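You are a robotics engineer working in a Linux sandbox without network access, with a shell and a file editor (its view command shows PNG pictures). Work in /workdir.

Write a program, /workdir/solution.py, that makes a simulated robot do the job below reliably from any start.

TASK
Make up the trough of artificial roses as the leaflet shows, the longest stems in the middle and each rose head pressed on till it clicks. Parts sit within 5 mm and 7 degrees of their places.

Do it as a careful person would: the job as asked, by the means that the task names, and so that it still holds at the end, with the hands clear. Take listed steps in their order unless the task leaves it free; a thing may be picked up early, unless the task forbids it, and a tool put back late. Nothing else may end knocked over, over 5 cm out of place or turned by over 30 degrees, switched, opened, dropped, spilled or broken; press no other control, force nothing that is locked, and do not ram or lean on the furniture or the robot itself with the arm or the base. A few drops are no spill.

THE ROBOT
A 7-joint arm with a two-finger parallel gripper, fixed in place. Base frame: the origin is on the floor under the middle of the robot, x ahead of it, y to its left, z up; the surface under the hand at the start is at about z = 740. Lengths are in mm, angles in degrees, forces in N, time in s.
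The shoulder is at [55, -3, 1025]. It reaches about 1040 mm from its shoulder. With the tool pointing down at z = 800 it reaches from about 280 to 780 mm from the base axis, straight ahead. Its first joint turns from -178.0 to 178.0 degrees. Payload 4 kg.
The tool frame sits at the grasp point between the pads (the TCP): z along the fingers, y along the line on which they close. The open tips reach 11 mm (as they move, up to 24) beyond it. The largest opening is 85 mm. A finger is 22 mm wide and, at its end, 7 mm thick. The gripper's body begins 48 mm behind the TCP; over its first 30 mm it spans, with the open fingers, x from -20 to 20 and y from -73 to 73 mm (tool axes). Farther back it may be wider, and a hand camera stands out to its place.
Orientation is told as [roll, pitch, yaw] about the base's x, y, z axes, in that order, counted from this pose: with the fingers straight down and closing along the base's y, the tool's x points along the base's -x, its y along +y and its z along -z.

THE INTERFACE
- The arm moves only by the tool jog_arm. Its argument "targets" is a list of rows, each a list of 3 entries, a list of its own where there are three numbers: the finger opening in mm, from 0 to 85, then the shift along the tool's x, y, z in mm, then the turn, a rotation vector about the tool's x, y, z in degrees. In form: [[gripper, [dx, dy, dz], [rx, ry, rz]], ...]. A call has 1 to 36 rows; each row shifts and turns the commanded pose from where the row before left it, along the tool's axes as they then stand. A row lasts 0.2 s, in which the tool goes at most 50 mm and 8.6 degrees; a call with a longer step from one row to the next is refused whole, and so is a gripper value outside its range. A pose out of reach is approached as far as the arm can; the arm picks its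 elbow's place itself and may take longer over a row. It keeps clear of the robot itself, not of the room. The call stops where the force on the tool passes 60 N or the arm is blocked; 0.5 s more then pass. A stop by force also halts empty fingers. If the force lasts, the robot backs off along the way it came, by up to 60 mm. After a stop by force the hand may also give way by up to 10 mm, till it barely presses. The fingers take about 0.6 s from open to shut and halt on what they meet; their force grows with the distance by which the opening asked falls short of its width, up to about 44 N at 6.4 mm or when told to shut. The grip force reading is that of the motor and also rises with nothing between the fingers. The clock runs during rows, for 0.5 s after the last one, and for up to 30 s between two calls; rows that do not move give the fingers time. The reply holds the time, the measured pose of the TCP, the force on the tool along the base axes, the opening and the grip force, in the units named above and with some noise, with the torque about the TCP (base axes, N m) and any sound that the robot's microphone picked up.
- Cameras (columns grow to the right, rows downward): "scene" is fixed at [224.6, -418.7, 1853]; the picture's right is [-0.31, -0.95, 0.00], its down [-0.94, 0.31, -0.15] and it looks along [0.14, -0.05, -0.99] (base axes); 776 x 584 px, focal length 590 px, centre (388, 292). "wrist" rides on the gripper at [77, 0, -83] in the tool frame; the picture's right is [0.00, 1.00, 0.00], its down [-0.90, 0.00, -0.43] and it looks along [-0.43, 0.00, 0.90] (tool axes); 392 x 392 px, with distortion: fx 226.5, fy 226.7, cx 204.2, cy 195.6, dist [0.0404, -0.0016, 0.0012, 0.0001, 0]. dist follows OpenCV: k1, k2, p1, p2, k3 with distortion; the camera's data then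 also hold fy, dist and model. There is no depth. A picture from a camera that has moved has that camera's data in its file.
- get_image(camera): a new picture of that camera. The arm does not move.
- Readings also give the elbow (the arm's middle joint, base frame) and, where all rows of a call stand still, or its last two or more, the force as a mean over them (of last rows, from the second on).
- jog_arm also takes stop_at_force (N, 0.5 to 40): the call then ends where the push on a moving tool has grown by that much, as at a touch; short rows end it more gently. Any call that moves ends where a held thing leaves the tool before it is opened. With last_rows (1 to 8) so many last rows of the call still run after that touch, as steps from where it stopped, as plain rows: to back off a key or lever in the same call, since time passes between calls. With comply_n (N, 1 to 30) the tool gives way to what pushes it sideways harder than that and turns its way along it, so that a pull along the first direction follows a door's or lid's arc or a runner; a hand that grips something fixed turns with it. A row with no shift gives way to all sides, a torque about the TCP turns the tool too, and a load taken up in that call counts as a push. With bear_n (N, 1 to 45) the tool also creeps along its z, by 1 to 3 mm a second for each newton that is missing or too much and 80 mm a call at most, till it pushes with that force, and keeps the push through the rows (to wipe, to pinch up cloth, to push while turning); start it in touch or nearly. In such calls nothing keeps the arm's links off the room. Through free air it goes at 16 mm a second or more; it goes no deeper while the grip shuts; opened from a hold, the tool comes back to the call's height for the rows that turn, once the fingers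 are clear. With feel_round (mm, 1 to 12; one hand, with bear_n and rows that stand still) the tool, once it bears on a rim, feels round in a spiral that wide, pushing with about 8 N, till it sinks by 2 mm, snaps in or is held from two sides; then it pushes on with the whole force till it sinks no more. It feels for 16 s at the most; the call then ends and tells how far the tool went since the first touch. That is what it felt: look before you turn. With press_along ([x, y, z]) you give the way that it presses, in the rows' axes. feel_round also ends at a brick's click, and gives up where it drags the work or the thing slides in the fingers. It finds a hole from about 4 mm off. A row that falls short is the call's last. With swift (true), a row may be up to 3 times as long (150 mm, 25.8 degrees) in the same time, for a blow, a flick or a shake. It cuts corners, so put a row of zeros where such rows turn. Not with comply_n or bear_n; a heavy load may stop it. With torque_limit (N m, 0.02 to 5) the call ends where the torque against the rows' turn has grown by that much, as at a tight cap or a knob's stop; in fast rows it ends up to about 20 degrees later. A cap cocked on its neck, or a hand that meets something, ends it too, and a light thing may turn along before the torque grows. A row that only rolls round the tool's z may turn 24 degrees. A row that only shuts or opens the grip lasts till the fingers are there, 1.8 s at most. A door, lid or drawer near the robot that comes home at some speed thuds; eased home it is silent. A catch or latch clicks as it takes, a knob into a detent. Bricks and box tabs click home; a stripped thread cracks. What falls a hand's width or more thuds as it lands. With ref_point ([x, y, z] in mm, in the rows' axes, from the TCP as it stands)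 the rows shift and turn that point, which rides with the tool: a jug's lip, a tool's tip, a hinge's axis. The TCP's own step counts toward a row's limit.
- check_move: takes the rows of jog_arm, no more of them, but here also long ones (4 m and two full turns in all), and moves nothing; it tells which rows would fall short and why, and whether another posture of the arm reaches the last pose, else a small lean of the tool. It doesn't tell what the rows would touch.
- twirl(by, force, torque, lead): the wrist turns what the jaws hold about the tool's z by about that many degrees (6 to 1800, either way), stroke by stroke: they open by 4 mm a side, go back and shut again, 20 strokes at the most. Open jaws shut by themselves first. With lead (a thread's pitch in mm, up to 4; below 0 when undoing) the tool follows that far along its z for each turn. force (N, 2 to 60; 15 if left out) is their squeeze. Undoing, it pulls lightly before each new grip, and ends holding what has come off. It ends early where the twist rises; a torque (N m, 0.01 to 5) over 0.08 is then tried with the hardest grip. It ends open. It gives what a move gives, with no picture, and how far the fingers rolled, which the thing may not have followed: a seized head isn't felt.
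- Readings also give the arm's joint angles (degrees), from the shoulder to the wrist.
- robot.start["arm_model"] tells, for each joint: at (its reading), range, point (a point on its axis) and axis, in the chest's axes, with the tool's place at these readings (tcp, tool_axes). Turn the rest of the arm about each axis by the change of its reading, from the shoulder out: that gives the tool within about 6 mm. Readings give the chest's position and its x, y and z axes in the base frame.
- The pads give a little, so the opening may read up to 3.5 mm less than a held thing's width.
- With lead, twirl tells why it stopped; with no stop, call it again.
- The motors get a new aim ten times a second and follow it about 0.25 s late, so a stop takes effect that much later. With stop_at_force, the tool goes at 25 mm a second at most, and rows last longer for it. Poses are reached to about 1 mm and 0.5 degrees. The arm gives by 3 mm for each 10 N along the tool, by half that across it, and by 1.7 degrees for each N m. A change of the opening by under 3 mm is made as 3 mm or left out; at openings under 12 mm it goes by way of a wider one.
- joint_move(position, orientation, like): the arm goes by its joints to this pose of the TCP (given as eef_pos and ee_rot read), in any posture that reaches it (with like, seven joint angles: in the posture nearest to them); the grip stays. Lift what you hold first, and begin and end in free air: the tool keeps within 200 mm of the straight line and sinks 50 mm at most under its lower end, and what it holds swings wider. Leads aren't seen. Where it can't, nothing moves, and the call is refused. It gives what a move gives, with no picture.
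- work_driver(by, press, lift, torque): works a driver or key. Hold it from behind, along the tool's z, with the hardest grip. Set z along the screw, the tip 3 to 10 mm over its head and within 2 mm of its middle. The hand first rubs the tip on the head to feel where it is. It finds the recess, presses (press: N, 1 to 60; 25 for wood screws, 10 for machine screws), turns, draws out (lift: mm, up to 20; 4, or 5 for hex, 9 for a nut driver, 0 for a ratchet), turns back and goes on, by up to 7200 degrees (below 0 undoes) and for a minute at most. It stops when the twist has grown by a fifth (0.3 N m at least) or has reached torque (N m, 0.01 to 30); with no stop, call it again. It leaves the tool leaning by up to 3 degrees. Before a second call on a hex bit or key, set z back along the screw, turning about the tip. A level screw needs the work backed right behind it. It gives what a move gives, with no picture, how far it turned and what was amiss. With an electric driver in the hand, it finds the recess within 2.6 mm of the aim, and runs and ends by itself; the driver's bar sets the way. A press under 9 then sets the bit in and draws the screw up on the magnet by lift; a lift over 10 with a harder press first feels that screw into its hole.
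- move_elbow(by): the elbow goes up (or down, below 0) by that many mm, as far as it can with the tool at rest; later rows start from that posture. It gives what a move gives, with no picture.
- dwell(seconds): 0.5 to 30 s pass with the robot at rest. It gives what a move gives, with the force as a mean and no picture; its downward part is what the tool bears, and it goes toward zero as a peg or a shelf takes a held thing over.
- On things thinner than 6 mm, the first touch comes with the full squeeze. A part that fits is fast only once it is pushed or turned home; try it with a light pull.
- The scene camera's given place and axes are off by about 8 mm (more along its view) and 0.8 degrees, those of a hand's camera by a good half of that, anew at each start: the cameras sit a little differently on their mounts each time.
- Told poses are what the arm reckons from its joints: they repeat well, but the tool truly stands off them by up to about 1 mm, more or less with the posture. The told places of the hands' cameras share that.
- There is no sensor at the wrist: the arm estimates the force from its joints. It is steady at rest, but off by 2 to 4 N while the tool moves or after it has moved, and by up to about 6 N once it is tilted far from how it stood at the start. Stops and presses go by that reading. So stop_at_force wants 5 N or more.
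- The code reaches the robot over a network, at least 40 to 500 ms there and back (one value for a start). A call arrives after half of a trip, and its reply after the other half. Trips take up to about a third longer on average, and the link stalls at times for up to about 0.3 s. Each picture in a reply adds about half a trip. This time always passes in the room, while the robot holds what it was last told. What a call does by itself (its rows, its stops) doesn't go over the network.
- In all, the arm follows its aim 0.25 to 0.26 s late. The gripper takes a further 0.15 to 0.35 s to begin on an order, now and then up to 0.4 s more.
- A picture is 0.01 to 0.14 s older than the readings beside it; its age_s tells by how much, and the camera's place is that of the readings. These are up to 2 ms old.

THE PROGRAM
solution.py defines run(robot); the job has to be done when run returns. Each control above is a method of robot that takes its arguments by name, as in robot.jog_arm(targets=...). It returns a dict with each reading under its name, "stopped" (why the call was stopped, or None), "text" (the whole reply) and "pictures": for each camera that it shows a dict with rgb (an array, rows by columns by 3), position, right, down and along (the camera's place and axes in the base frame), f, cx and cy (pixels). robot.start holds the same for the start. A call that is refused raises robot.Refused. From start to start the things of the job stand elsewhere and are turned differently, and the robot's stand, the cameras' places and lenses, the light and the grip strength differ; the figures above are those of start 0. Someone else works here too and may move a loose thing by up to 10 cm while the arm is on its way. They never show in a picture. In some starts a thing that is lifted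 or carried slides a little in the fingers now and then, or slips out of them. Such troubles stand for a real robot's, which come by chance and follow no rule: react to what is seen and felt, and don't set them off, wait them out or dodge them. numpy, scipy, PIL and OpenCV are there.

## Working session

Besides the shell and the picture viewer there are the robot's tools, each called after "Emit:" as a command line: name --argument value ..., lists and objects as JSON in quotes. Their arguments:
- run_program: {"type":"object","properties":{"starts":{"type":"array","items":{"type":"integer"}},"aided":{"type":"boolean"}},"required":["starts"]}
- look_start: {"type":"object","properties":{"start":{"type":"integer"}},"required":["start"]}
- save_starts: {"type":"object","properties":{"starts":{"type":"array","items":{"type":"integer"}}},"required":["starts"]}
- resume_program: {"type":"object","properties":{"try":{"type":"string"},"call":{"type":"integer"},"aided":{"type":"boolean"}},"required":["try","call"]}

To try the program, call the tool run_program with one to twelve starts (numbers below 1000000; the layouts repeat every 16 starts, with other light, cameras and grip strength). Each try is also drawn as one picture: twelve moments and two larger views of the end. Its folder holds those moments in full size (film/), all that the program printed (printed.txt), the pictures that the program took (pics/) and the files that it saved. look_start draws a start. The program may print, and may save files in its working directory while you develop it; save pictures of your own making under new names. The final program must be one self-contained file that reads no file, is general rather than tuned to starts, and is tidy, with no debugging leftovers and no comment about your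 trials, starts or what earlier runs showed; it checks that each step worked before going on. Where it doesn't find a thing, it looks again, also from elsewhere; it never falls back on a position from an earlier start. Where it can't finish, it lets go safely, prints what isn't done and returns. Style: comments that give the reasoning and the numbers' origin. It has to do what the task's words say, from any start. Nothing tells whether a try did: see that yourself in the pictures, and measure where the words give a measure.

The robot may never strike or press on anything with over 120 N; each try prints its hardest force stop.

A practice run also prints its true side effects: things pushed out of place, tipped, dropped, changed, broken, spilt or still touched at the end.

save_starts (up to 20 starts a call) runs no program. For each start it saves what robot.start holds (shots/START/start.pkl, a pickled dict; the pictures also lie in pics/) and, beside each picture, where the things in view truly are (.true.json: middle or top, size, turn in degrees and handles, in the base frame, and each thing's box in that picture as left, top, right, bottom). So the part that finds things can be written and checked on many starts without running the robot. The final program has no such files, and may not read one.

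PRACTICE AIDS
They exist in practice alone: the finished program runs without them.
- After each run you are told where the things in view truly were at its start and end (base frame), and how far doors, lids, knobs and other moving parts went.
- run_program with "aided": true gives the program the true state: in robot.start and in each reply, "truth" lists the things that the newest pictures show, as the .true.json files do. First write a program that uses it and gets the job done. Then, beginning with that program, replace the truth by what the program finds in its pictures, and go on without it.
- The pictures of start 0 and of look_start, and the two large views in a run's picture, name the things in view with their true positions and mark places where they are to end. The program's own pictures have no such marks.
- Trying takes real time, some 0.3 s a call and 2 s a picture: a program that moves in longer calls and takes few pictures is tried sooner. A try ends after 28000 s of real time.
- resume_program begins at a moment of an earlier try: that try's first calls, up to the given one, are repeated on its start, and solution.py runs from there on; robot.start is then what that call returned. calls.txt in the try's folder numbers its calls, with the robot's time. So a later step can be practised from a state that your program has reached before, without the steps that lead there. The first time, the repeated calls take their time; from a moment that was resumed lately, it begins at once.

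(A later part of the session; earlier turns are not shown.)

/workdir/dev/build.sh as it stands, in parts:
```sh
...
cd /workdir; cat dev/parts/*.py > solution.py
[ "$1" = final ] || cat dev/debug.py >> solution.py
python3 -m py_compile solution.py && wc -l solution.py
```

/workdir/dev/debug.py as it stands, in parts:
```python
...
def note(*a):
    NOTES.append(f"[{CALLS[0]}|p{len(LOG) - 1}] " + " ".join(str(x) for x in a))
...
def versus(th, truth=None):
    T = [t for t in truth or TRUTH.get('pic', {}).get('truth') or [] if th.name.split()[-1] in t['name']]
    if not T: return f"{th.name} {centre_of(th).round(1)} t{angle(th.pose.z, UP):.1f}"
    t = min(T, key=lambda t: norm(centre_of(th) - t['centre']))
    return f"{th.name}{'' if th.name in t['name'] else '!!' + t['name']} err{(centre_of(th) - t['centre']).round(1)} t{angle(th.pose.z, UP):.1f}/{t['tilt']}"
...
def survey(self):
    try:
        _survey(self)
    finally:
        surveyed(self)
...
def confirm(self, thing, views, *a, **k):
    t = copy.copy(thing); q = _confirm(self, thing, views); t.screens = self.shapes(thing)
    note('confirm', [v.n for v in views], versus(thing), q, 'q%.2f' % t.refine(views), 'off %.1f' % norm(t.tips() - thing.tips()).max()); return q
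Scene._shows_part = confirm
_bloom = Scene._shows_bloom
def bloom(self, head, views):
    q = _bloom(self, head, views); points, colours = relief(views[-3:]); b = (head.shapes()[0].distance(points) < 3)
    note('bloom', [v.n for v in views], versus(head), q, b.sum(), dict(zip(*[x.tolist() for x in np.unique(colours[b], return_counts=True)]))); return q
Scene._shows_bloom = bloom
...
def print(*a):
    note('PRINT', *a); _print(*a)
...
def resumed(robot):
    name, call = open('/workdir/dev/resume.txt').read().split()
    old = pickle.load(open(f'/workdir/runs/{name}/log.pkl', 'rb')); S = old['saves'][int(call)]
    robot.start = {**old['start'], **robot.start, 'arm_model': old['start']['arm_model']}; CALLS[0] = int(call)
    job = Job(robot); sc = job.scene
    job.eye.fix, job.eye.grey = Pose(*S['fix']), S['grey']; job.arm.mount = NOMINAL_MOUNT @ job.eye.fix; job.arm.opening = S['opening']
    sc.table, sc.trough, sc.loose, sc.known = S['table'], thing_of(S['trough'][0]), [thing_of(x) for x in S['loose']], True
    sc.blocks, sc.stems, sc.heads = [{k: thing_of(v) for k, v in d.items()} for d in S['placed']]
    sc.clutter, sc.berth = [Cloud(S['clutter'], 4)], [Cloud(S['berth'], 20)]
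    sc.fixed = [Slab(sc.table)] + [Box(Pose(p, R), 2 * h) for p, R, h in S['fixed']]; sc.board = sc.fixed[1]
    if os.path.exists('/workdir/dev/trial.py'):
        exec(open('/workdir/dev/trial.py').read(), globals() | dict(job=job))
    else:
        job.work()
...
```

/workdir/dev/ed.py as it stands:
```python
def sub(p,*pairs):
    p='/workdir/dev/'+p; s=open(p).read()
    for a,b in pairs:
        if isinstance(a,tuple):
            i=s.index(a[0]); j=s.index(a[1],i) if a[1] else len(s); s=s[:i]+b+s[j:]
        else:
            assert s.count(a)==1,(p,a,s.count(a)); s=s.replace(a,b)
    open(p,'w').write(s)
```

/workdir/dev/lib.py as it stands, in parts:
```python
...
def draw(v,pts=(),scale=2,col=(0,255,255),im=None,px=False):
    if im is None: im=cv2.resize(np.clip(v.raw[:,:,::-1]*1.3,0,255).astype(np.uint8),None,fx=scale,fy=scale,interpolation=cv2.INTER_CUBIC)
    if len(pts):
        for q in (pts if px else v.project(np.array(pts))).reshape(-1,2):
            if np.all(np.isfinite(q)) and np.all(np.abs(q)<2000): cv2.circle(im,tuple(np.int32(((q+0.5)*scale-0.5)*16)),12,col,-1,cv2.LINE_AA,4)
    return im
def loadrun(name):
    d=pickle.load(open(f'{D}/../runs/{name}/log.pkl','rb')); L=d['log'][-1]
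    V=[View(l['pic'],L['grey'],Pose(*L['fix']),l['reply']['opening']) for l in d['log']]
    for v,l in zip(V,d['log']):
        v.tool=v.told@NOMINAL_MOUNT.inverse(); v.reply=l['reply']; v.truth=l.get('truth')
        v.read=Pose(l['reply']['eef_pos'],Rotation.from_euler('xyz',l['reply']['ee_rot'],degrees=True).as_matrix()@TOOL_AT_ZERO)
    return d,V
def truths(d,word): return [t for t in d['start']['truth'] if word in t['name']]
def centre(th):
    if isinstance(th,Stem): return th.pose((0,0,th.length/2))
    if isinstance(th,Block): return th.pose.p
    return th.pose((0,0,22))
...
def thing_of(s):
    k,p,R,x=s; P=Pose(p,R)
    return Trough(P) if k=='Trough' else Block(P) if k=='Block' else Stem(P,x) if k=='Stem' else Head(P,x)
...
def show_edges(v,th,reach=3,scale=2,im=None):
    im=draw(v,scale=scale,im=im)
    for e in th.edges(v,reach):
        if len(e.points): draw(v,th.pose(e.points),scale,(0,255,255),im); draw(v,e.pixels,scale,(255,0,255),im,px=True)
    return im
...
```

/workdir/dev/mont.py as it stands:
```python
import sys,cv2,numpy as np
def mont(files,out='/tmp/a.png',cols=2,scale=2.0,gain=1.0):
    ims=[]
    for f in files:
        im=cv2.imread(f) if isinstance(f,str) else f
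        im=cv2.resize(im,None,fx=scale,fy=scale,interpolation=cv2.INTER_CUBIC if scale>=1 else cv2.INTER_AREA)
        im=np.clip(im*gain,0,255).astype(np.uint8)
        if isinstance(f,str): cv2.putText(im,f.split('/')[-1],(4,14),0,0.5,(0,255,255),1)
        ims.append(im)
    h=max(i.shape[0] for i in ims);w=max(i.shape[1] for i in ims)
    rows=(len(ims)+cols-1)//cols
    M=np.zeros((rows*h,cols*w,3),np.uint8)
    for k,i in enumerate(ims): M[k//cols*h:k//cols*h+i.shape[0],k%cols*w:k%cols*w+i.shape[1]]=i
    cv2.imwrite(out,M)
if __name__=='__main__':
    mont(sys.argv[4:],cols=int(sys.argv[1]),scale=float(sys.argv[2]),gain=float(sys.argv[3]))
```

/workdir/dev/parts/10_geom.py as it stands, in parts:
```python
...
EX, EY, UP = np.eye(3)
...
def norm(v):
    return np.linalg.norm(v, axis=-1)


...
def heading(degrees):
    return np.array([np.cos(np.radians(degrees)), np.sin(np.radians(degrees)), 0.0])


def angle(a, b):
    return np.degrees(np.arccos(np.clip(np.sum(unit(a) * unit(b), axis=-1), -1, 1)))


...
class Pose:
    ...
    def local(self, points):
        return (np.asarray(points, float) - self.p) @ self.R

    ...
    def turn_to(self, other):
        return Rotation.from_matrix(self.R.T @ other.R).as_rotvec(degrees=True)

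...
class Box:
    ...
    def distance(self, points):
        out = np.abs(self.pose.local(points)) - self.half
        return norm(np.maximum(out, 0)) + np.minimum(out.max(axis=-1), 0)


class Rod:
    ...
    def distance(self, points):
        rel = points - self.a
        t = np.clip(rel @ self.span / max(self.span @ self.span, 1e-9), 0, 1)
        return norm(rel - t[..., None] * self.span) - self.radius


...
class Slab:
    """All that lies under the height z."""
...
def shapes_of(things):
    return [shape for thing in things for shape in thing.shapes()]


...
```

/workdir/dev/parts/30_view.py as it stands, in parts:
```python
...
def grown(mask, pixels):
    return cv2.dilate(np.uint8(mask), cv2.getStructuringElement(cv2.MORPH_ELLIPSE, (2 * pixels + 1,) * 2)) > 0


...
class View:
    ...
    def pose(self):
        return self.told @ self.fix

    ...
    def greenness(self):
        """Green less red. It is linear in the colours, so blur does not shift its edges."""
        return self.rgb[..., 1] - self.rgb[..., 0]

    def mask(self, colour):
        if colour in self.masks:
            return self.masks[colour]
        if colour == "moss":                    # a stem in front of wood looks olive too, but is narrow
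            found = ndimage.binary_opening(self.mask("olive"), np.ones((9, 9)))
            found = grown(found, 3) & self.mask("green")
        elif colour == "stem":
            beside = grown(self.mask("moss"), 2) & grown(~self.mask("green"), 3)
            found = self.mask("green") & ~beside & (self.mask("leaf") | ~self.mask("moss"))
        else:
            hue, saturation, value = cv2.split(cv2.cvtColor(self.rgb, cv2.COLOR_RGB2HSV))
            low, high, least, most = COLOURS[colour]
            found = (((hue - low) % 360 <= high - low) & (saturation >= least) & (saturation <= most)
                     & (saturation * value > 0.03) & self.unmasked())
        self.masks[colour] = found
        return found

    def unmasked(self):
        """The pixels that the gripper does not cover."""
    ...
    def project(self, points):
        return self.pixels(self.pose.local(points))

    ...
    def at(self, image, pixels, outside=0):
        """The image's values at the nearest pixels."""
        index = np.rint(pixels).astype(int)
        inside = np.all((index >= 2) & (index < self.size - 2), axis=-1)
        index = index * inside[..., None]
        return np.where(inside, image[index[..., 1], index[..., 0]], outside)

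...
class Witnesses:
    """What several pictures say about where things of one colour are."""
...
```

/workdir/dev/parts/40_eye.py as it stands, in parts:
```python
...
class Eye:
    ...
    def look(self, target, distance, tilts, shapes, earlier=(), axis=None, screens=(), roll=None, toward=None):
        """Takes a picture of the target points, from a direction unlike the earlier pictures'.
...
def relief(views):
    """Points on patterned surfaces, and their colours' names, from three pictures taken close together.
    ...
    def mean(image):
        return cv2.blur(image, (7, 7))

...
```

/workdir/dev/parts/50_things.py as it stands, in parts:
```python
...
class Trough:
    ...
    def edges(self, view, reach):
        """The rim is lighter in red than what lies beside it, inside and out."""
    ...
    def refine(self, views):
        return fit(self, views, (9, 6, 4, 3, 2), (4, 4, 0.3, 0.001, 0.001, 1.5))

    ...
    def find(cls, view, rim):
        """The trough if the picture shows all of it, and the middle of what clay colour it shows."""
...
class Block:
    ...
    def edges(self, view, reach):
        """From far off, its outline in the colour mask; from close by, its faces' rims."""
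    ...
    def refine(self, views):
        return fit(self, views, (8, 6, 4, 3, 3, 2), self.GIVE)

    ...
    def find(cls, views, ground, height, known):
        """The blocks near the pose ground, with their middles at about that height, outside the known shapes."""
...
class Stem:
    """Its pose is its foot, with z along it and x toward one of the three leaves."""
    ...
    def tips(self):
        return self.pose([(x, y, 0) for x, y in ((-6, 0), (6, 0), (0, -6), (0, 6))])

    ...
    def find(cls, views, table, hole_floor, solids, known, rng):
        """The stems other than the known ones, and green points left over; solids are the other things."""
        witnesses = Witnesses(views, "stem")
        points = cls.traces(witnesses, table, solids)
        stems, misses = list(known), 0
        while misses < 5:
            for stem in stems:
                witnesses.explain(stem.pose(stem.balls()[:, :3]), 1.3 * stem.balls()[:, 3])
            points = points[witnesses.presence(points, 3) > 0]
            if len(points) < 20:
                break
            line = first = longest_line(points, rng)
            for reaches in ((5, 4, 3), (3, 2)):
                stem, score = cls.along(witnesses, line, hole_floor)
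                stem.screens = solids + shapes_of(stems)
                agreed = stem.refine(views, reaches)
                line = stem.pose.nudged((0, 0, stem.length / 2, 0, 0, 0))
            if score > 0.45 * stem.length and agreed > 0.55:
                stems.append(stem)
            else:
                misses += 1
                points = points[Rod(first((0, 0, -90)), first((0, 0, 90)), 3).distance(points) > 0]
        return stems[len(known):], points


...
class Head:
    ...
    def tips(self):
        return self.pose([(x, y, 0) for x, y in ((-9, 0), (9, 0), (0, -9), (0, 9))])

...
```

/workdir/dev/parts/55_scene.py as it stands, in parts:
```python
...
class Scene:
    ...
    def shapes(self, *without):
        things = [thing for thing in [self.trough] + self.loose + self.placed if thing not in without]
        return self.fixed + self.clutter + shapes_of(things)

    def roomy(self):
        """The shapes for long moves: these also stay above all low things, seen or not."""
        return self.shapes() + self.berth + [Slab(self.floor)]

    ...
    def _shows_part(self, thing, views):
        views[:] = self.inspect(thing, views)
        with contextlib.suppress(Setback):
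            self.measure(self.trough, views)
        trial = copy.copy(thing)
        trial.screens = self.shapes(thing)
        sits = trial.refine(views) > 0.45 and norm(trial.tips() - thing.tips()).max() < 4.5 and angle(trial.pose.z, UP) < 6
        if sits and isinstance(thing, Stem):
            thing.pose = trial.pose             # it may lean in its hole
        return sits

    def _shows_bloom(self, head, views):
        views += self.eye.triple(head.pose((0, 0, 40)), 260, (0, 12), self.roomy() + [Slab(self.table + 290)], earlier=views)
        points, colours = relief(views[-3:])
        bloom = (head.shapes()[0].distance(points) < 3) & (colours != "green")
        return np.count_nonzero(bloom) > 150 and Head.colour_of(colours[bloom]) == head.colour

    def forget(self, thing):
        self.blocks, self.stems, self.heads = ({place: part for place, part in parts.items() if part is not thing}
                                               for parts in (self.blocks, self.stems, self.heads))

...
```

View /tmp/a.png

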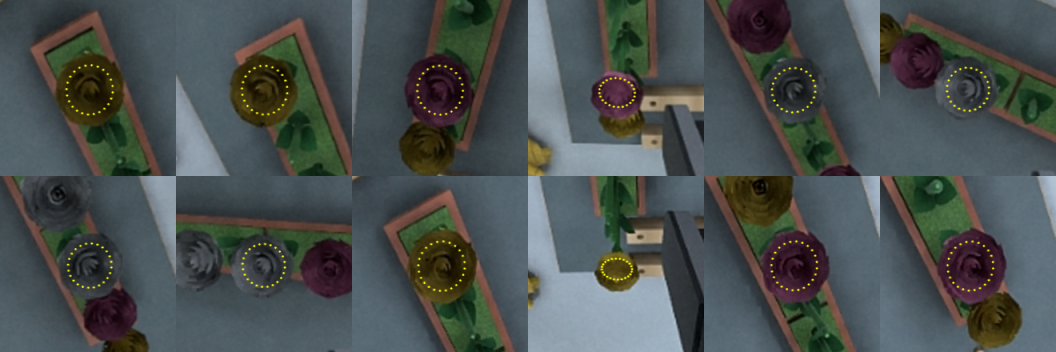

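```bash
cd /workdir && python3 - <<'E'
import sys; sys.path.insert(0,'/workdir/dev')
from ed import sub
sub('parts/55_scene.py',
(("    def _shows_bloom(","    def forget("),'''    def _shows_bloom(self, head, views):
        """From above, its colour has to hide the stem; white shows as no colour."""
        view = self.eye.look(head.pose((0, 0, 28)), 260, (0, 12), self.roomy() + [Slab(self.table + 290)], views)
        views.append(view)
        disc = head.pose([radius * heading(a) + 28 * UP for radius in (0, 4, 8, 12) for a in range(0, 360, 15)])
        bloom = view.unmasked() & ~view.mask("any") if head.colour == "white" else view.mask(head.colour)
        return view.at(bloom, view.project(disc)).mean() > 0.8

'''),
("""        sits = trial.refine(views) > 0.45 and norm(trial.tips() - thing.tips()).max() < 4.5 and angle(trial.pose.z, UP) < 6
""","""        sits = trial.refine(views) > 0.45 and norm(trial.pose.p - thing.pose.p) < 3.5 and angle(trial.pose.z, UP) < 6
"""))
sub('debug.py',
("""    q = _bloom(self, head, views); points, colours = relief(views[-3:]); b = (head.shapes()[0].distance(points) < 3)
    note('bloom', [v.n for v in views], versus(head), q, b.sum(), dict(zip(*[x.tolist() for x in np.unique(colours[b], return_counts=True)]))); return q""",
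"""    q = _bloom(self, head, views); note('bloom', [v.n for v in views], versus(head), q); return q"""),
("'off %.1f' % norm(t.tips() - thing.tips()).max()","'off', (t.pose.p - thing.pose.p).round(1)"))
E
cat runs/021_start23/notes.txt | cut -c1-120 | head -40; grep -h "confirm.*stem" runs/021*/notes.txt | awk '{print $NF}' | sort -n | tail -3
```

```text
[92|p31] survey table 739.5 missing ['medium stem', 'short stem'] 
    trough err[-2.1 -0.7 -0.5] t0.0/0 
    moss block err[-0.7 -2.5 -2. ] t6.3/0 
    moss block err[-2.2 -0.9  1.3] t4.6/0 
    long stem err[-4.   1.8  0.2] t0.2/0 
    medium stem err[-3.8  1.3 -1.1] t1.8/2 
    long stem err[-4.4  1.1 -1. ] t1.6/2 
    short stem err[-3.8  2.  -0.1] t0.3/0 
    pink rose head err[ 0.5 -0.  -0.5] t0.0/0 
    pink rose head err[-1.4 -2.4 -0.5] t0.0/0 
    yellow rose head err[ 0.4 -2.1 -0.5] t0.0/0 
    white rose head err[ 9.5 -5.5 -0.5] t0.0/0 
    yellow rose head err[-0.6 -3.3 -0.5] t0.0/0 
    white rose head err[10.3 -0.6 -0.5] t0.0/0
[92|p31] PRINT Setback: the pictures lack: medium stem, short stem.
[119|p41] measure 1 [32, 33, 34, 35, 36, 37, 38, 39, 40, 41] trough [ 377.9 -452.   771.3] t0.0 q0.98 moved 0.3
[172|p54] survey table 739.5 missing ['short stem'] 
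    trough err[-2.1 -1.  -0.7] t0.0/0 
    moss block err[-3.3 -0.6  0.8] t4.1/0 
    moss block err[-0.5 -3.7 -5.3] t4.6/0 
    long stem err[-3.9  1.9  0.1] t0.2/0 
    medium stem err[-3.4  1.4 -0.9] t1.7/2 
    medium stem err[-3.9  1.7 -1. ] t1.9/2 
    long stem err[-4.2  1.  -0.9] t1.6/2 
    short stem err[-4.   2.1 -0.1] t0.1/0 
    pink rose head err[-4.9 -4.6 -0.5] t0.0/0 
    pink rose head err[-2.4 -4.1 -0.5] t0.0/0 
    white rose head err[-1.1 -6.4 -0.5] t0.0/0 
    yellow rose head err[ 3.4 -8.1 -0.5] t0.0/0 
    yellow rose head err[-3.4 -4.5 -0.5] t0.0/0 
    white rose head err[ 2.7 -2.1 -0.5] t0.0/0
[172|p54] PRINT Setback: the pictures lack: short stem.
[201|p65] measure 3 [56, 57, 58, 59, 60, 61, 62, 63, 64, 65] trough [ 377.9 -451.8  771.4] t0.0 q0.95 moved 0.2
[253|p78] survey table 739.5 missing ['medium stem', 'short stem'] 
    trough err[-2.1 -0.8 -0.6] t0.0/0 
    moss block err[-0.3 -3.3 -3. ] t7.6/0 
    moss block err[-3.4 -0.7  0. ] t6.6/0 
    long stem err[-4.2  1.4 -0.8] t1.6/2 
    long stem err[-3.9  2.1  0. ] t0.2/0 
    medium stem err[-3.8  1.4 -1. ] t1.9/2 
0.6
0.6
0.9
```

```bash
cd /workdir && cat > /tmp/s.py <<'E'
import sys,os; sys.path.insert(0,'/workdir/dev')
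from lib import *
run='021_start23'
d,V=loadrun(run)
F=[f for f in d['fits'] if 'survey' in f]
S=[thing_of(s) for s in F[0]['survey']]
for i,v in enumerate(V[:32]): print(i,v.pose.p.round(),round(angle(v.pose.z,-UP)),end=' | ')
print()
for t in truths(d,'stem'): print(t['name'],t['centre'],t['tilt'])
mont([draw(V[n],[t['centre'] for t in truths(d,'stem')],scale=1) for n in range(16,28)],cols=4,scale=0.8)
E
python3 /tmp/s.py
```

```text
0 [ 514. -180. 1252.] 26 | 1 [ 406. -307. 1306.] 26 | 2 [ 340. -373. 1306.] 26 | 3 [ 399. -451. 1252.] 20 | 4 [ 212. -596. 1229.] 12 | 5 [ 176. -569. 1229.] 12 | 6 [ 239. -559. 1228.] 12 | 7 [ 305. -515. 1229.] 21 | 8 [ 263. -502. 1229.] 21 | 9 [ 318. -473. 1229.] 21 | 10 [ 485. -228. 1229.] 17 | 11 [ 443. -247. 1228.] 17 | 12 [ 466. -187. 1228.] 17 | 13 [ 526.  -24. 1175.] 22 | 14 [ 297. -372. 1129.] 46 | 15 [ 525. -397. 1175.] 33 | 16 [ 688.  -48. 1129.] 45 | 17 [ 359.   28. 1110.] 44 | 18 [ 247. -279. 1110.] 38 | 19 [ 547. -419. 1116.] 44 | 20 [ 700.   -5. 1117.] 45 | 21 [ 329.   55. 1098.] 44 | 22 [ 216. -251. 1097.] 30 | 23 [  54. -535. 1101.] 8 | 24 [  22. -502. 1101.] 8 | 25 [  87. -505. 1101.] 8 | 26 [  48. -559. 1100.] 25 | 27 [  16. -529. 1100.] 25 | 28 [  79. -527. 1100.] 25 | 29 [  54. -536. 1101.] 31 | 30 [  19. -507. 1101.] 31 | 31 [  81. -501. 1101.] 31 | 
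short stem [459.0, -113.0, 815.0] 0
medium stem [515.0, -167.0, 831.0] 2
long stem [519.0, -279.0, 845.0] 0
long stem [462.0, -219.0, 846.0] 2
medium stem [571.0, -223.0, 831.0] 2
short stem [406.0, -166.0, 815.0] 0
```

View /tmp/a.png

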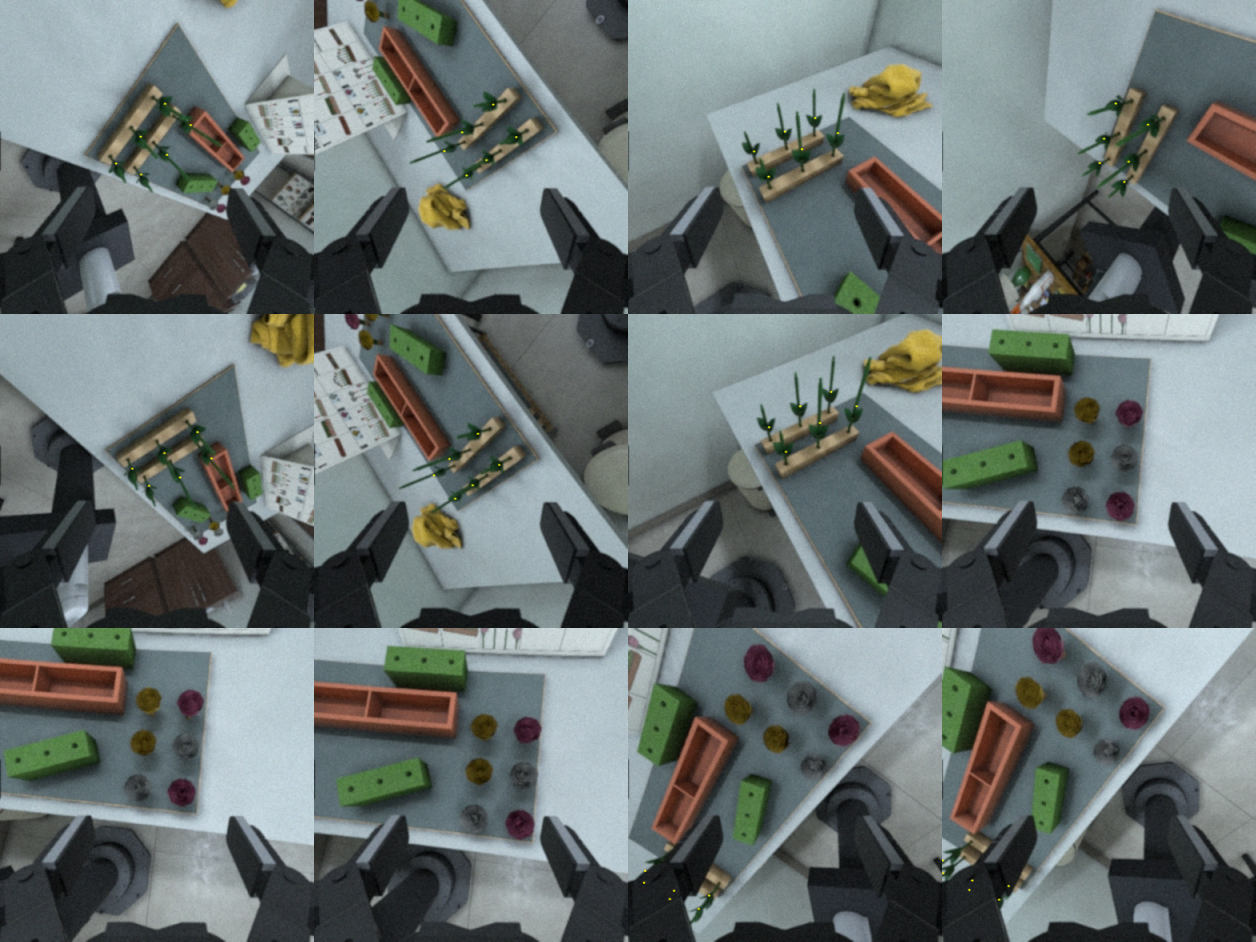

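```bash
cd /workdir && cat > /tmp/s.py <<'E'
import sys,os; sys.path.insert(0,'/workdir/dev')
from lib import *
import lib
run='021_start23'
d,V=loadrun(run)
F=[f for f in d['fits'] if 'survey' in f]
S=[thing_of(s) for s in F[0]['survey']]
tr=S[0]; table=tr.pose.p[2]-55
solids=shapes_of([s for s in S if isinstance(s,(Trough,Block))])
T=truths(d,'stem')
views=[V[n] for n in (7,10,*range(13,17))]
_along=Stem.along.__func__; _ref=Stem.refine
def along(cls,*a):
    s,sc=_along(cls,*a); s.s=sc; return s,sc
def ref(self,*a):
    q=_ref(self,*a); t=min(T,key=lambda t:norm(centre(self)-t['centre'])); print(' ',self.name,t['name'],'d %.1f'%norm(centre(self)-t['centre']),'score %.0f q %.2f'%(self.s,q)); return q
Stem.along=classmethod(along); Stem.refine=ref
found,pts=Stem.find(views,table,lambda p:table+13,solids,[],np.random.default_rng(0))
print(len(found),len(pts))
W=Witnesses(views,'stem')
ims=[]
for v,m in zip(views,W.maps):
    im=draw(v,scale=3); c=np.int32(v.project(np.mean([t['centre'] for t in T],0))*3); x,y=np.clip(c-250,0,392*3-500)
    mm=cv2.resize(np.uint8(v.mask('stem'))*255,None,fx=3,fy=3,interpolation=cv2.INTER_NEAREST)
    cs,_=cv2.findContours(mm,cv2.RETR_LIST,cv2.CHAIN_APPROX_NONE); cv2.drawContours(im,cs,-1,(0,0,255),1)
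    ims.append(im[y:y+500,x:x+500])
mont(ims,cols=3,scale=0.85)
E
python3 /tmp/s.py
```

```text
  long stem long stem d 4.7 score 122 q 0.69
  long stem long stem d 4.7 score 119 q 0.71
  long stem long stem d 4.6 score 133 q 0.63
  long stem long stem d 4.5 score 159 q 0.66
  medium stem medium stem d 4.5 score 82 q 0.70
  medium stem medium stem d 4.3 score 91 q 0.69
  medium stem medium stem d 4.2 score 70 q 0.64
  medium stem medium stem d 4.3 score 71 q 0.66
  short stem short stem d 6.2 score 46 q 0.21
  short stem short stem d 5.3 score 24 q 0.29
  short stem short stem d 4.4 score 56 q 0.64
  short stem short stem d 4.3 score 69 q 0.65
  short stem short stem d 14.8 score -5 q 0.28
  short stem short stem d 14.3 score -16 q 0.32
  short stem short stem d 9.7 score 37 q 0.40
  short stem short stem d 9.2 score 33 q 0.43
  short stem short stem d 4.5 score -11 q 0.63
  short stem short stem d 4.5 score 53 q 0.64
  short stem short stem d 4.7 score 54 q 0.62
  short stem short stem d 4.6 score 54 q 0.64
5 2457
```

View /tmp/a.png

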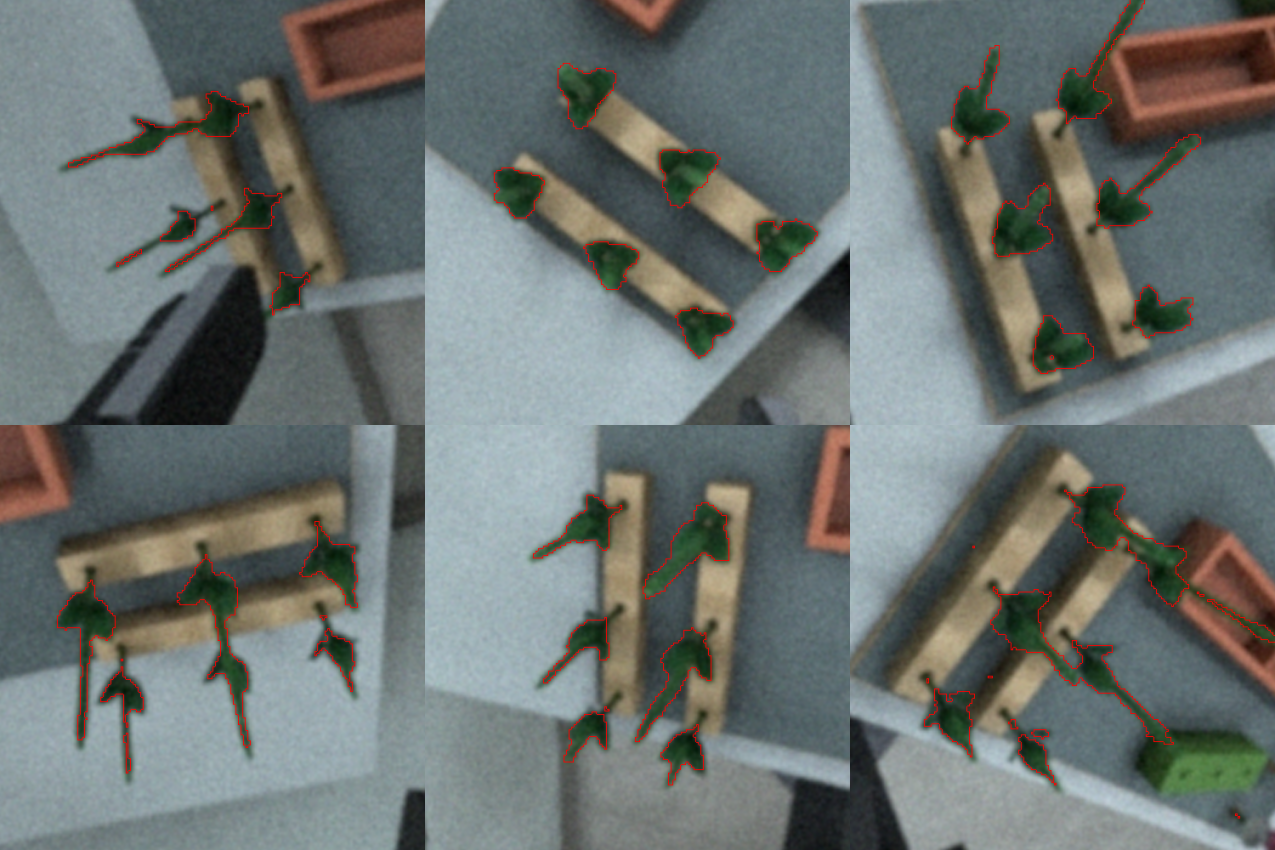

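```bash
cd /workdir && cat > dev/stest.py <<'E'
"""replays Stem.find on the first survey(s) of runs: stest.py [-v] RUN..."""
import sys,os,re; sys.path.insert(0,'/workdir/dev')
from lib import *
verbose='-v' in sys.argv
def surveys(run):
    d,V=loadrun(run); F=[f for f in d['fits'] if 'survey' in f]
    ends=[int(re.match(r'\[\d+\|p(\d+)',l).group(1)) for l in open(f'runs/{run}/notes.txt') if 'survey table' in l]
    same=lambda i:i+2<len(V) and norm(V[i].pose.turn_to(V[i+1].pose))<1 and norm(V[i].pose.turn_to(V[i+2].pose))<1
    for f,e in zip(F,ends):
        k=next((i for i in range(e-8,0,-1) if same(i) and same(i+3) and same(i+6) and V[i].pose.p[2]>1180),None)
        if k is None: continue
        rest=list(itertools.takewhile(lambda i:not same(i),range(k+9,e+1)))
        yield d,V,f,[k-1,k,k+3,k+6],rest
_along=Stem.along.__func__; _ref=Stem.refine; LOGQ=[]
def along(cls,*a):
    s,sc=_along(cls,*a); s.s=sc; return s,sc
def ref(self,views,reaches):
    self.q=_ref(self,views,reaches)
    if len(reaches)==2: LOGQ.append(self)
    return self.q
Stem.along=classmethod(along); Stem.refine=ref
if __name__=='__main__':
  for run in [a for a in sys.argv[1:] if a[0]!='-']:
    for n,(d,V,f,over,rest) in enumerate(surveys(run)):
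        if n>=2 or len(rest)<4: continue
        S=[thing_of(s) for s in f['survey']]; tr=S[0]; table=tr.pose.p[2]-55
        hf=lambda p:table+(33 if np.all(np.abs(tr.pose.local(p)[:2])<(162,35)) else 13)
        solids=shapes_of([s for s in S if isinstance(s,(Trough,Block))])
        T=list({tuple(t['centre']):t for i in over+rest for t in V[i].truth or [] if 'stem' in t['name']}.values())
        known=[s for s in S if isinstance(s,Stem) and hf(s.pose.p)>table+20 and s.pose.z[2]>.9]
        LOGQ.clear()
        found,pts=Stem.find([V[i] for i in over[2:]+rest[:4]],table,hf,solids,known,np.random.default_rng(0))
        def good(s): 
            t=min(T,key=lambda t:norm(centre(s)-t['centre'])); return t['name']==s.name and norm(centre(s)-t['centre'])<9
        print(run,n,'found',len(found)+len(known),'ok',' '.join('%.2f/%.2f'%(s.s/s.length,s.q) for s in found if good(s)),'| WRONG',' '.join('%.2f/%.2f'%(s.s/s.length,s.q) for s in found if not good(s)),
              '| rej',' '.join('%s%.2f/%.2f'%('*'*int(good(s)),s.s/s.length,s.q) for s in LOGQ if s not in found and (good(s) or s.s>.3*s.length)),flush=True)
E
(python3 dev/stest.py 021_start18 021_start20 021_start22 021_start23 021_start24 021_start25 > /tmp/o1 &  python3 dev/stest.py 021_start26 021_start28 021_start29 021_start30 021_start31 021_start19 >/tmp/o2; wait); cat /tmp/o1 /tmp/o2
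```

```text
021_start18 0 found 6 ok 0.82/0.80 0.85/0.78 0.78/0.71 0.67/0.66 0.72/0.81 0.70/0.67 | WRONG  | rej 
021_start18 1 found 6 ok 0.75/0.72 0.80/0.75 0.87/0.80 0.64/0.79 0.66/0.66 0.71/0.58 | WRONG  | rej 
021_start20 0 found 6 ok 0.90/0.98 0.90/0.82 0.89/0.97 0.60/0.59 0.67/0.76 0.92/0.94 | WRONG  | rej 
021_start20 1 found 6 ok 0.92/0.98 0.59/0.62 0.93/1.00 0.63/0.75 0.93/0.95 0.57/0.72 | WRONG  | rej 
021_start22 0 found 6 ok 0.77/0.94 0.83/0.82 0.82/0.81 0.82/0.78 0.59/0.69 0.75/0.69 | WRONG  | rej 0.51/0.27
021_start23 0 found 5 ok 0.64/0.71 0.86/0.66 0.59/0.69 0.46/0.66 0.55/0.65 | WRONG  | rej *0.19/0.29 *0.43/0.64 *0.43/0.64
021_start23 1 found 4 ok 0.83/0.73 0.84/0.63 0.62/0.75 0.47/0.70 | WRONG  | rej 0.41/0.47 0.67/0.51 *0.09/0.41
021_start24 0 found 6 ok 0.91/0.80 0.80/0.97 0.88/0.99 0.76/0.74 0.60/0.69 0.73/0.66 | WRONG  | rej *0.70/0.51
021_start24 1 found 6 ok 0.83/0.80 0.76/0.97 0.90/0.97 0.64/0.81 0.74/0.73 0.59/0.66 | WRONG  | rej 
021_start25 0 found 6 ok 0.84/0.82 0.69/0.74 0.61/0.78 0.54/0.68 0.67/0.95 | WRONG 0.70/0.57 | rej 0.54/0.38 *0.23/0.64 *0.29/0.81 *0.27/0.81 *0.27/0.83
021_start25 1 found 6 ok 0.83/0.77 0.70/0.73 0.88/0.79 0.65/0.83 0.72/0.96 0.55/0.72 | WRONG  | rej *0.80/0.53 0.47/0.36
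021_start26 0 found 6 ok 0.84/0.76 0.93/0.95 0.62/0.75 0.63/0.71 0.66/0.61 0.64/0.61 | WRONG  | rej 0.55/0.50
021_start26 1 found 6 ok 0.87/0.99 0.80/0.73 0.87/0.84 0.74/0.81 0.56/0.73 0.69/0.74 | WRONG  | rej *0.27/0.46 0.49/0.45
021_start28 0 found 6 ok 0.94/0.95 0.73/0.98 0.88/0.90 0.46/0.66 0.45/0.62 | WRONG 0.65/0.92 | rej 
021_start28 1 found 6 ok 0.74/0.95 0.87/0.93 0.92/0.97 0.57/0.89 0.57/0.75 0.49/0.71 | WRONG  | rej 
021_start29 0 found 6 ok 0.71/0.77 0.88/0.77 0.89/0.99 0.80/0.99 0.66/0.75 0.64/0.70 | WRONG  | rej 0.45/0.49
021_start30 0 found 6 ok 0.92/0.87 0.87/0.77 0.60/0.79 0.61/0.69 0.48/0.66 0.56/0.62 | WRONG  | rej 0.82/0.44
021_start30 1 found 6 ok 0.79/0.84 0.93/0.89 0.65/0.75 0.70/0.68 0.61/0.83 0.67/0.67 | WRONG  | rej 0.30/0.21
021_start31 0 found 2 ok 0.93/0.78 | WRONG 0.70/0.56 | rej 0.49/0.45 *0.63/0.33 0.70/0.39 *0.18/0.44 0.51/0.35
021_start31 1 found 6 ok 0.83/0.74 0.57/0.71 0.76/0.71 0.56/0.64 0.53/0.78 0.58/0.60 | WRONG  | rej 0.40/0.37 *0.57/0.54
021_start19 0 found 6 ok 0.80/0.79 0.87/0.89 0.79/0.78 0.56/0.78 0.56/0.67 0.65/0.88 | WRONG  | rej 
021_start19 1 found 6 ok 0.79/0.80 0.85/0.94 0.74/0.73 0.57/0.74 0.59/0.81 0.58/0.95 | WRONG  | rej 
```

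```bash
cd /workdir && cat > /tmp/s2.py <<'E'
import sys,os; sys.path.insert(0,'/workdir/dev')
from lib import *
ims=[]
for run,n in (('021_start23',14),('021_start23',16),('021_start31',13),('021_start28',13)):
    d,V=loadrun(run); v=V[n]
    T=[t for t in v.truth if 'stem' in t['name']]
    c=np.int32(v.project(np.mean([t['centre'] for t in T],0))); x,y=np.clip(c-80,0,392-160)
    rgb=v.rgb[y:y+160,x:x+160]
    a=rgb[...,1]-(rgb[...,0]+rgb[...,2])/2
    b=np.minimum(rgb[...,1]-rgb[...,0],rgb[...,1]-rgb[...,2])
    up=lambda i:cv2.resize(i,None,fx=2,fy=2,interpolation=cv2.INTER_NEAREST)
    col=lambda i:cv2.applyColorMap(np.uint8(np.clip((i+0.05)/0.2,0,1)*255),cv2.COLORMAP_TURBO)
    ims+=[up(np.uint8(np.clip(rgb[...,::-1]*230,0,255))),up(col(a)),up(col(b)),up(np.dstack([np.uint8(m[y:y+160,x:x+160])*255 for m in (v.mask('any'),v.mask('stem'),v.mask('moss'))]))]
mont(ims,cols=4,scale=0.9)
E
python3 /tmp/s2.py
```

```text
(no output)
```

View /tmp/a.png

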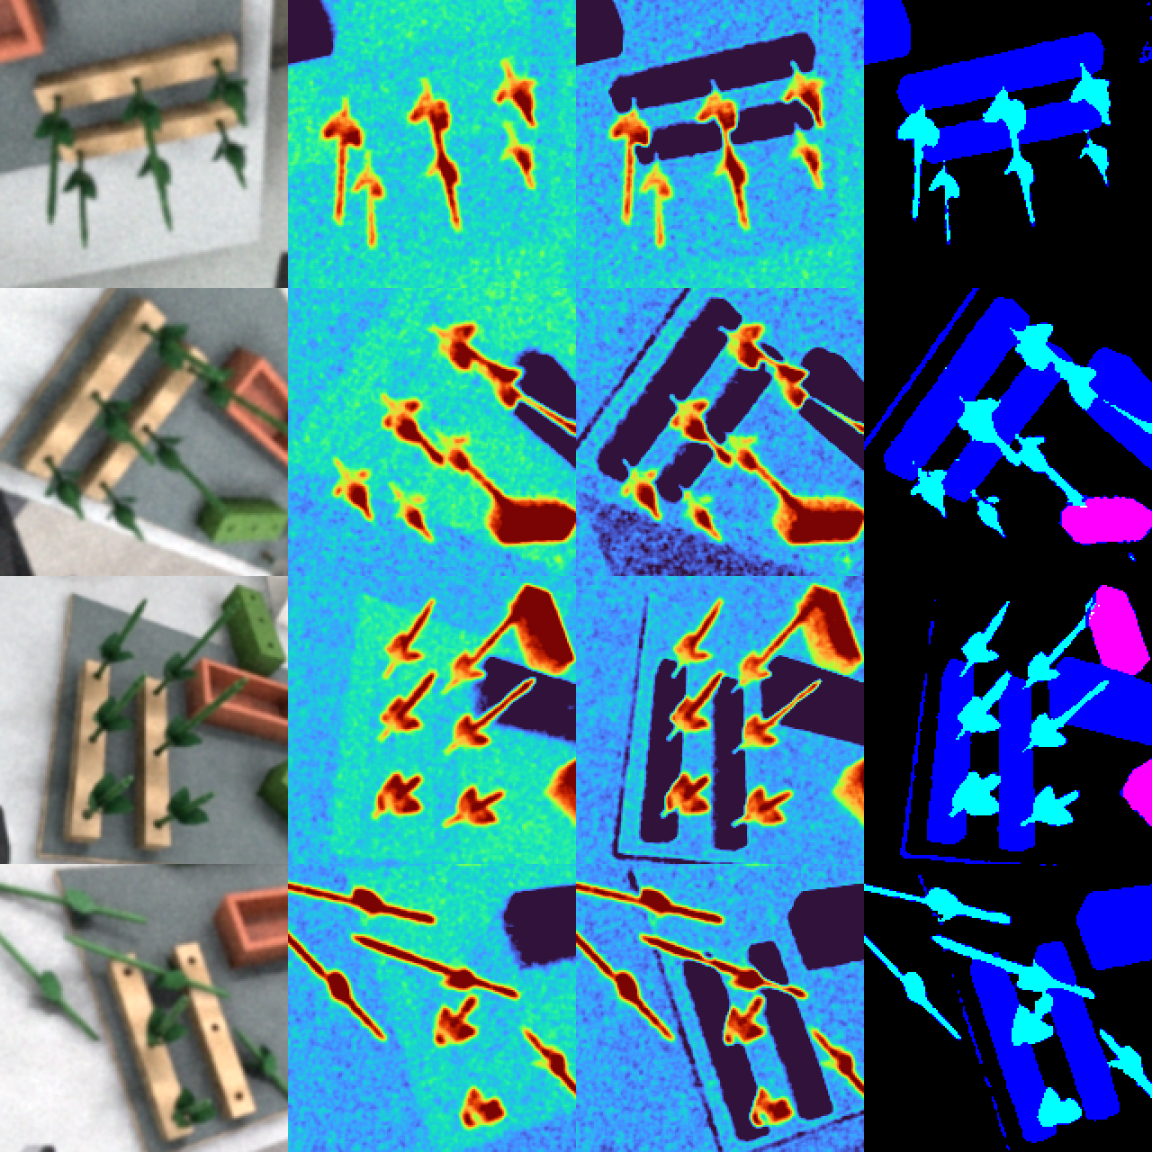

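```bash
cd /workdir && python3 - <<'E'
import sys; sys.path.insert(0,'/workdir/dev')
from ed import sub
sub('parts/30_view.py',
('''        """Green less red. It is linear in the colours, so blur does not shift its edges."""
        return self.rgb[..., 1] - self.rgb[..., 0]
''','''        """About 0 on grey and on wood, 0.12 on a stem. It is linear, so blur does not shift its edges."""
        return self.rgb @ np.float32([-0.5, 1, -0.5])
'''),
('''            found = (((hue - low) % 360 <= high - low) & (saturation >= least) & (saturation <= most)
                     & (saturation * value > 0.03) & self.unmasked())
''','''            found = ((hue - low) % 360 <= high - low) & (saturation >= least) & (saturation <= most) & (saturation * value > 0.03)
            if colour in ("green", "any"):      # blurred into the light table, a thin stem is too pale for that
                found |= (self.greenness > 0.05) & ~grown(self.mask("yellow"), 2)
            found &= self.unmasked()
'''))
E
cat > /tmp/st.sh <<'E'
cd /workdir; (python3 dev/stest.py 021_start18 021_start20 021_start22 021_start23 021_start24 021_start25 > /tmp/o1 &  python3 dev/stest.py 021_start26 021_start28 021_start29 021_start30 021_start31 021_start19 >/tmp/o2; wait); cat /tmp/o1 /tmp/o2 | sed -e 's/021_start//' -e 's/| WRONG  //' -e 's/0\././g'
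E
bash /tmp/st.sh
```

```text
18 0 found 6 ok .87/.78 .91/.77 .89/.74 .80/.77 .82/.63 .80/.62 | rej .55/.48 .49/.34 .88/.38
18 1 found 6 ok .82/.59 .93/.80 .85/.72 .76/.71 .78/.76 .78/.65 | rej 
20 0 found 5 ok .94/.95 .96/.79 .94/.96 .92/.99 .76/.72 | rej .79/.50 *.67/.50 *.69/.51 *.68/.52 .75/.46
20 1 found 6 ok 1.00/1.00 .85/.95 .90/.81 .77/.71 .94/.98 .76/.62 | rej *.85/.53
22 0 found 6 ok .97/.94 .88/.58 .94/.77 .89/.77 .79/.67 .75/.64 | rej .47/.47 .32/.54
23 0 found 6 ok .92/.67 .80/.68 .76/.69 .65/.66 .63/.59 .72/.58 | rej *-.44/.31
23 1 found 3 ok .74/.57 .92/.69 .80/.79 | rej .78/.31 *.78/.41 *.67/.51 *.74/.50
24 0 found 6 ok .80/.98 .90/.68 .90/.98 .80/.60 .72/.62 .82/.68 | rej .91/.45
24 1 found 6 ok .80/.98 .91/.97 .89/.72 .75/.79 .77/.65 .70/.60 | rej .43/.49 *.76/.37
25 0 found 6 ok .88/.79 .88/.81 .76/.69 .68/.65 .69/.75 .76/.98 | rej .44/.40
25 1 found 6 ok .80/.76 .88/.77 .89/.78 .70/.71 .77/.96 .63/.63 | rej *.63/.38
26 0 found 5 ok .85/.72 .96/.96 .81/.69 .75/.71 .75/.57 | rej .43/.35 *.45/.31 .69/.32 .74/.39 *.76/.55
26 1 found 6 ok .91/.99 .87/.71 .96/.81 .81/.76 .76/.69 .80/.71 | rej *.34/.37
28 0 found 6 ok .88/.98 .94/.94 .99/.98 .80/.94 .53/.68 .64/.56 | rej 
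28 1 found 6 ok .81/.90 .99/.98 .89/.96 .92/.95 .70/.70 .58/.63 | rej 
29 0 found 6 ok .90/.98 .90/.74 .83/1.00 .82/.76 .80/.65 | WRONG .71/.56 | rej 
30 0 found 6 ok .94/.96 .90/.79 .69/.69 .73/.76 .56/.61 .70/.59 | rej 
30 1 found 6 ok .79/.63 .95/.95 .83/.80 .77/.73 .71/.76 .75/.67 | rej 
31 0 found 2 ok .91/.68 .86/.72 | rej .52/.30 .56/.40 *.37/.40
31 1 found 5 ok .79/.69 .91/.72 .78/.62 .65/.74 .70/.58 | rej *.68/.40 .68/.33 *.67/.51 *.70/.47
19 0 found 6 ok .88/.94 .83/.74 .83/.73 .66/.76 .67/.70 .85/.89 | rej .38/.32 *.74/.50
19 1 found 6 ok .81/.72 .86/.93 .86/.72 .68/.67 .67/.78 .83/.94 | rej 
```

```bash
cd /workdir && python3 - <<'E'
import sys; sys.path.insert(0,'/workdir/dev')
from ed import sub
sub('parts/50_things.py',
('''                stem.screens = solids + shapes_of(stems)
''','''                stem.screens = solids + shapes_of(stems) + [Slab(stem.pose.p[2] + 24)] * int(stem.pose.z[2] > 0.9)
'''))
E
cat > /tmp/s.py <<'E'
import sys,os; sys.path.insert(0,'/workdir/dev')
from stest import *
run,k=sys.argv[1],int(sys.argv[2])
d,V,f,over,rest=list(surveys(run))[k]
S=[thing_of(s) for s in f['survey']]; tr=S[0]; table=tr.pose.p[2]-55
solids=shapes_of([s for s in S if isinstance(s,(Trough,Block))])
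T=list({tuple(t['centre']):t for i in over+rest for t in V[i].truth or [] if 'stem' in t['name']}.values())
views=[V[i] for i in over[2:]+rest[:4]]
found,pts=Stem.find(views,table,lambda p:table+13,solids,[],np.random.default_rng(0))
for s in LOGQ:
    t=min(T,key=lambda t:norm(centre(s)-t['centre'])); print(s.name,t['name'],(centre(s)-t['centre']).round(1),'tilt %.0f score %.2f q %.2f'%(angle(s.pose.z,UP),s.s/s.length,s.q),s in found)
print(over,rest,len(pts))
ims=[]
for v in views:
    im=None
    for s in LOGQ: im=show_edges(v,s,2,3,im)
    c=np.int32(v.project(np.mean([t['centre'] for t in T],0))*3); x,y=np.clip(c-250,0,392*3-500)
    ims.append(im[y:y+500,x:x+500])
mont(ims,cols=3,scale=0.85)
E
python3 /tmp/s.py 021_start31 0
```

```text
short stem medium stem [ -2.6  10.2 -20. ] tilt 17 score 0.22 q 0.66 False
long stem long stem [-6.2 11.5 -4.2] tilt 10 score 0.48 q 0.46 False
short stem medium stem [ -2.8  10.  -19.1] tilt 16 score 0.28 q 0.69 False
medium stem long stem [  8.3   9.8 -17.6] tilt 15 score -0.18 q 0.45 False
medium stem medium stem [-4.4  3.3 -1.7] tilt 2 score 0.91 q 0.87 True
short stem long stem [ 11.5  -6.2 -27.7] tilt 139 score -0.27 q 0.11 False
[2, 3, 6, 9] [12, 13, 14, 15, 16, 17] 44384
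```

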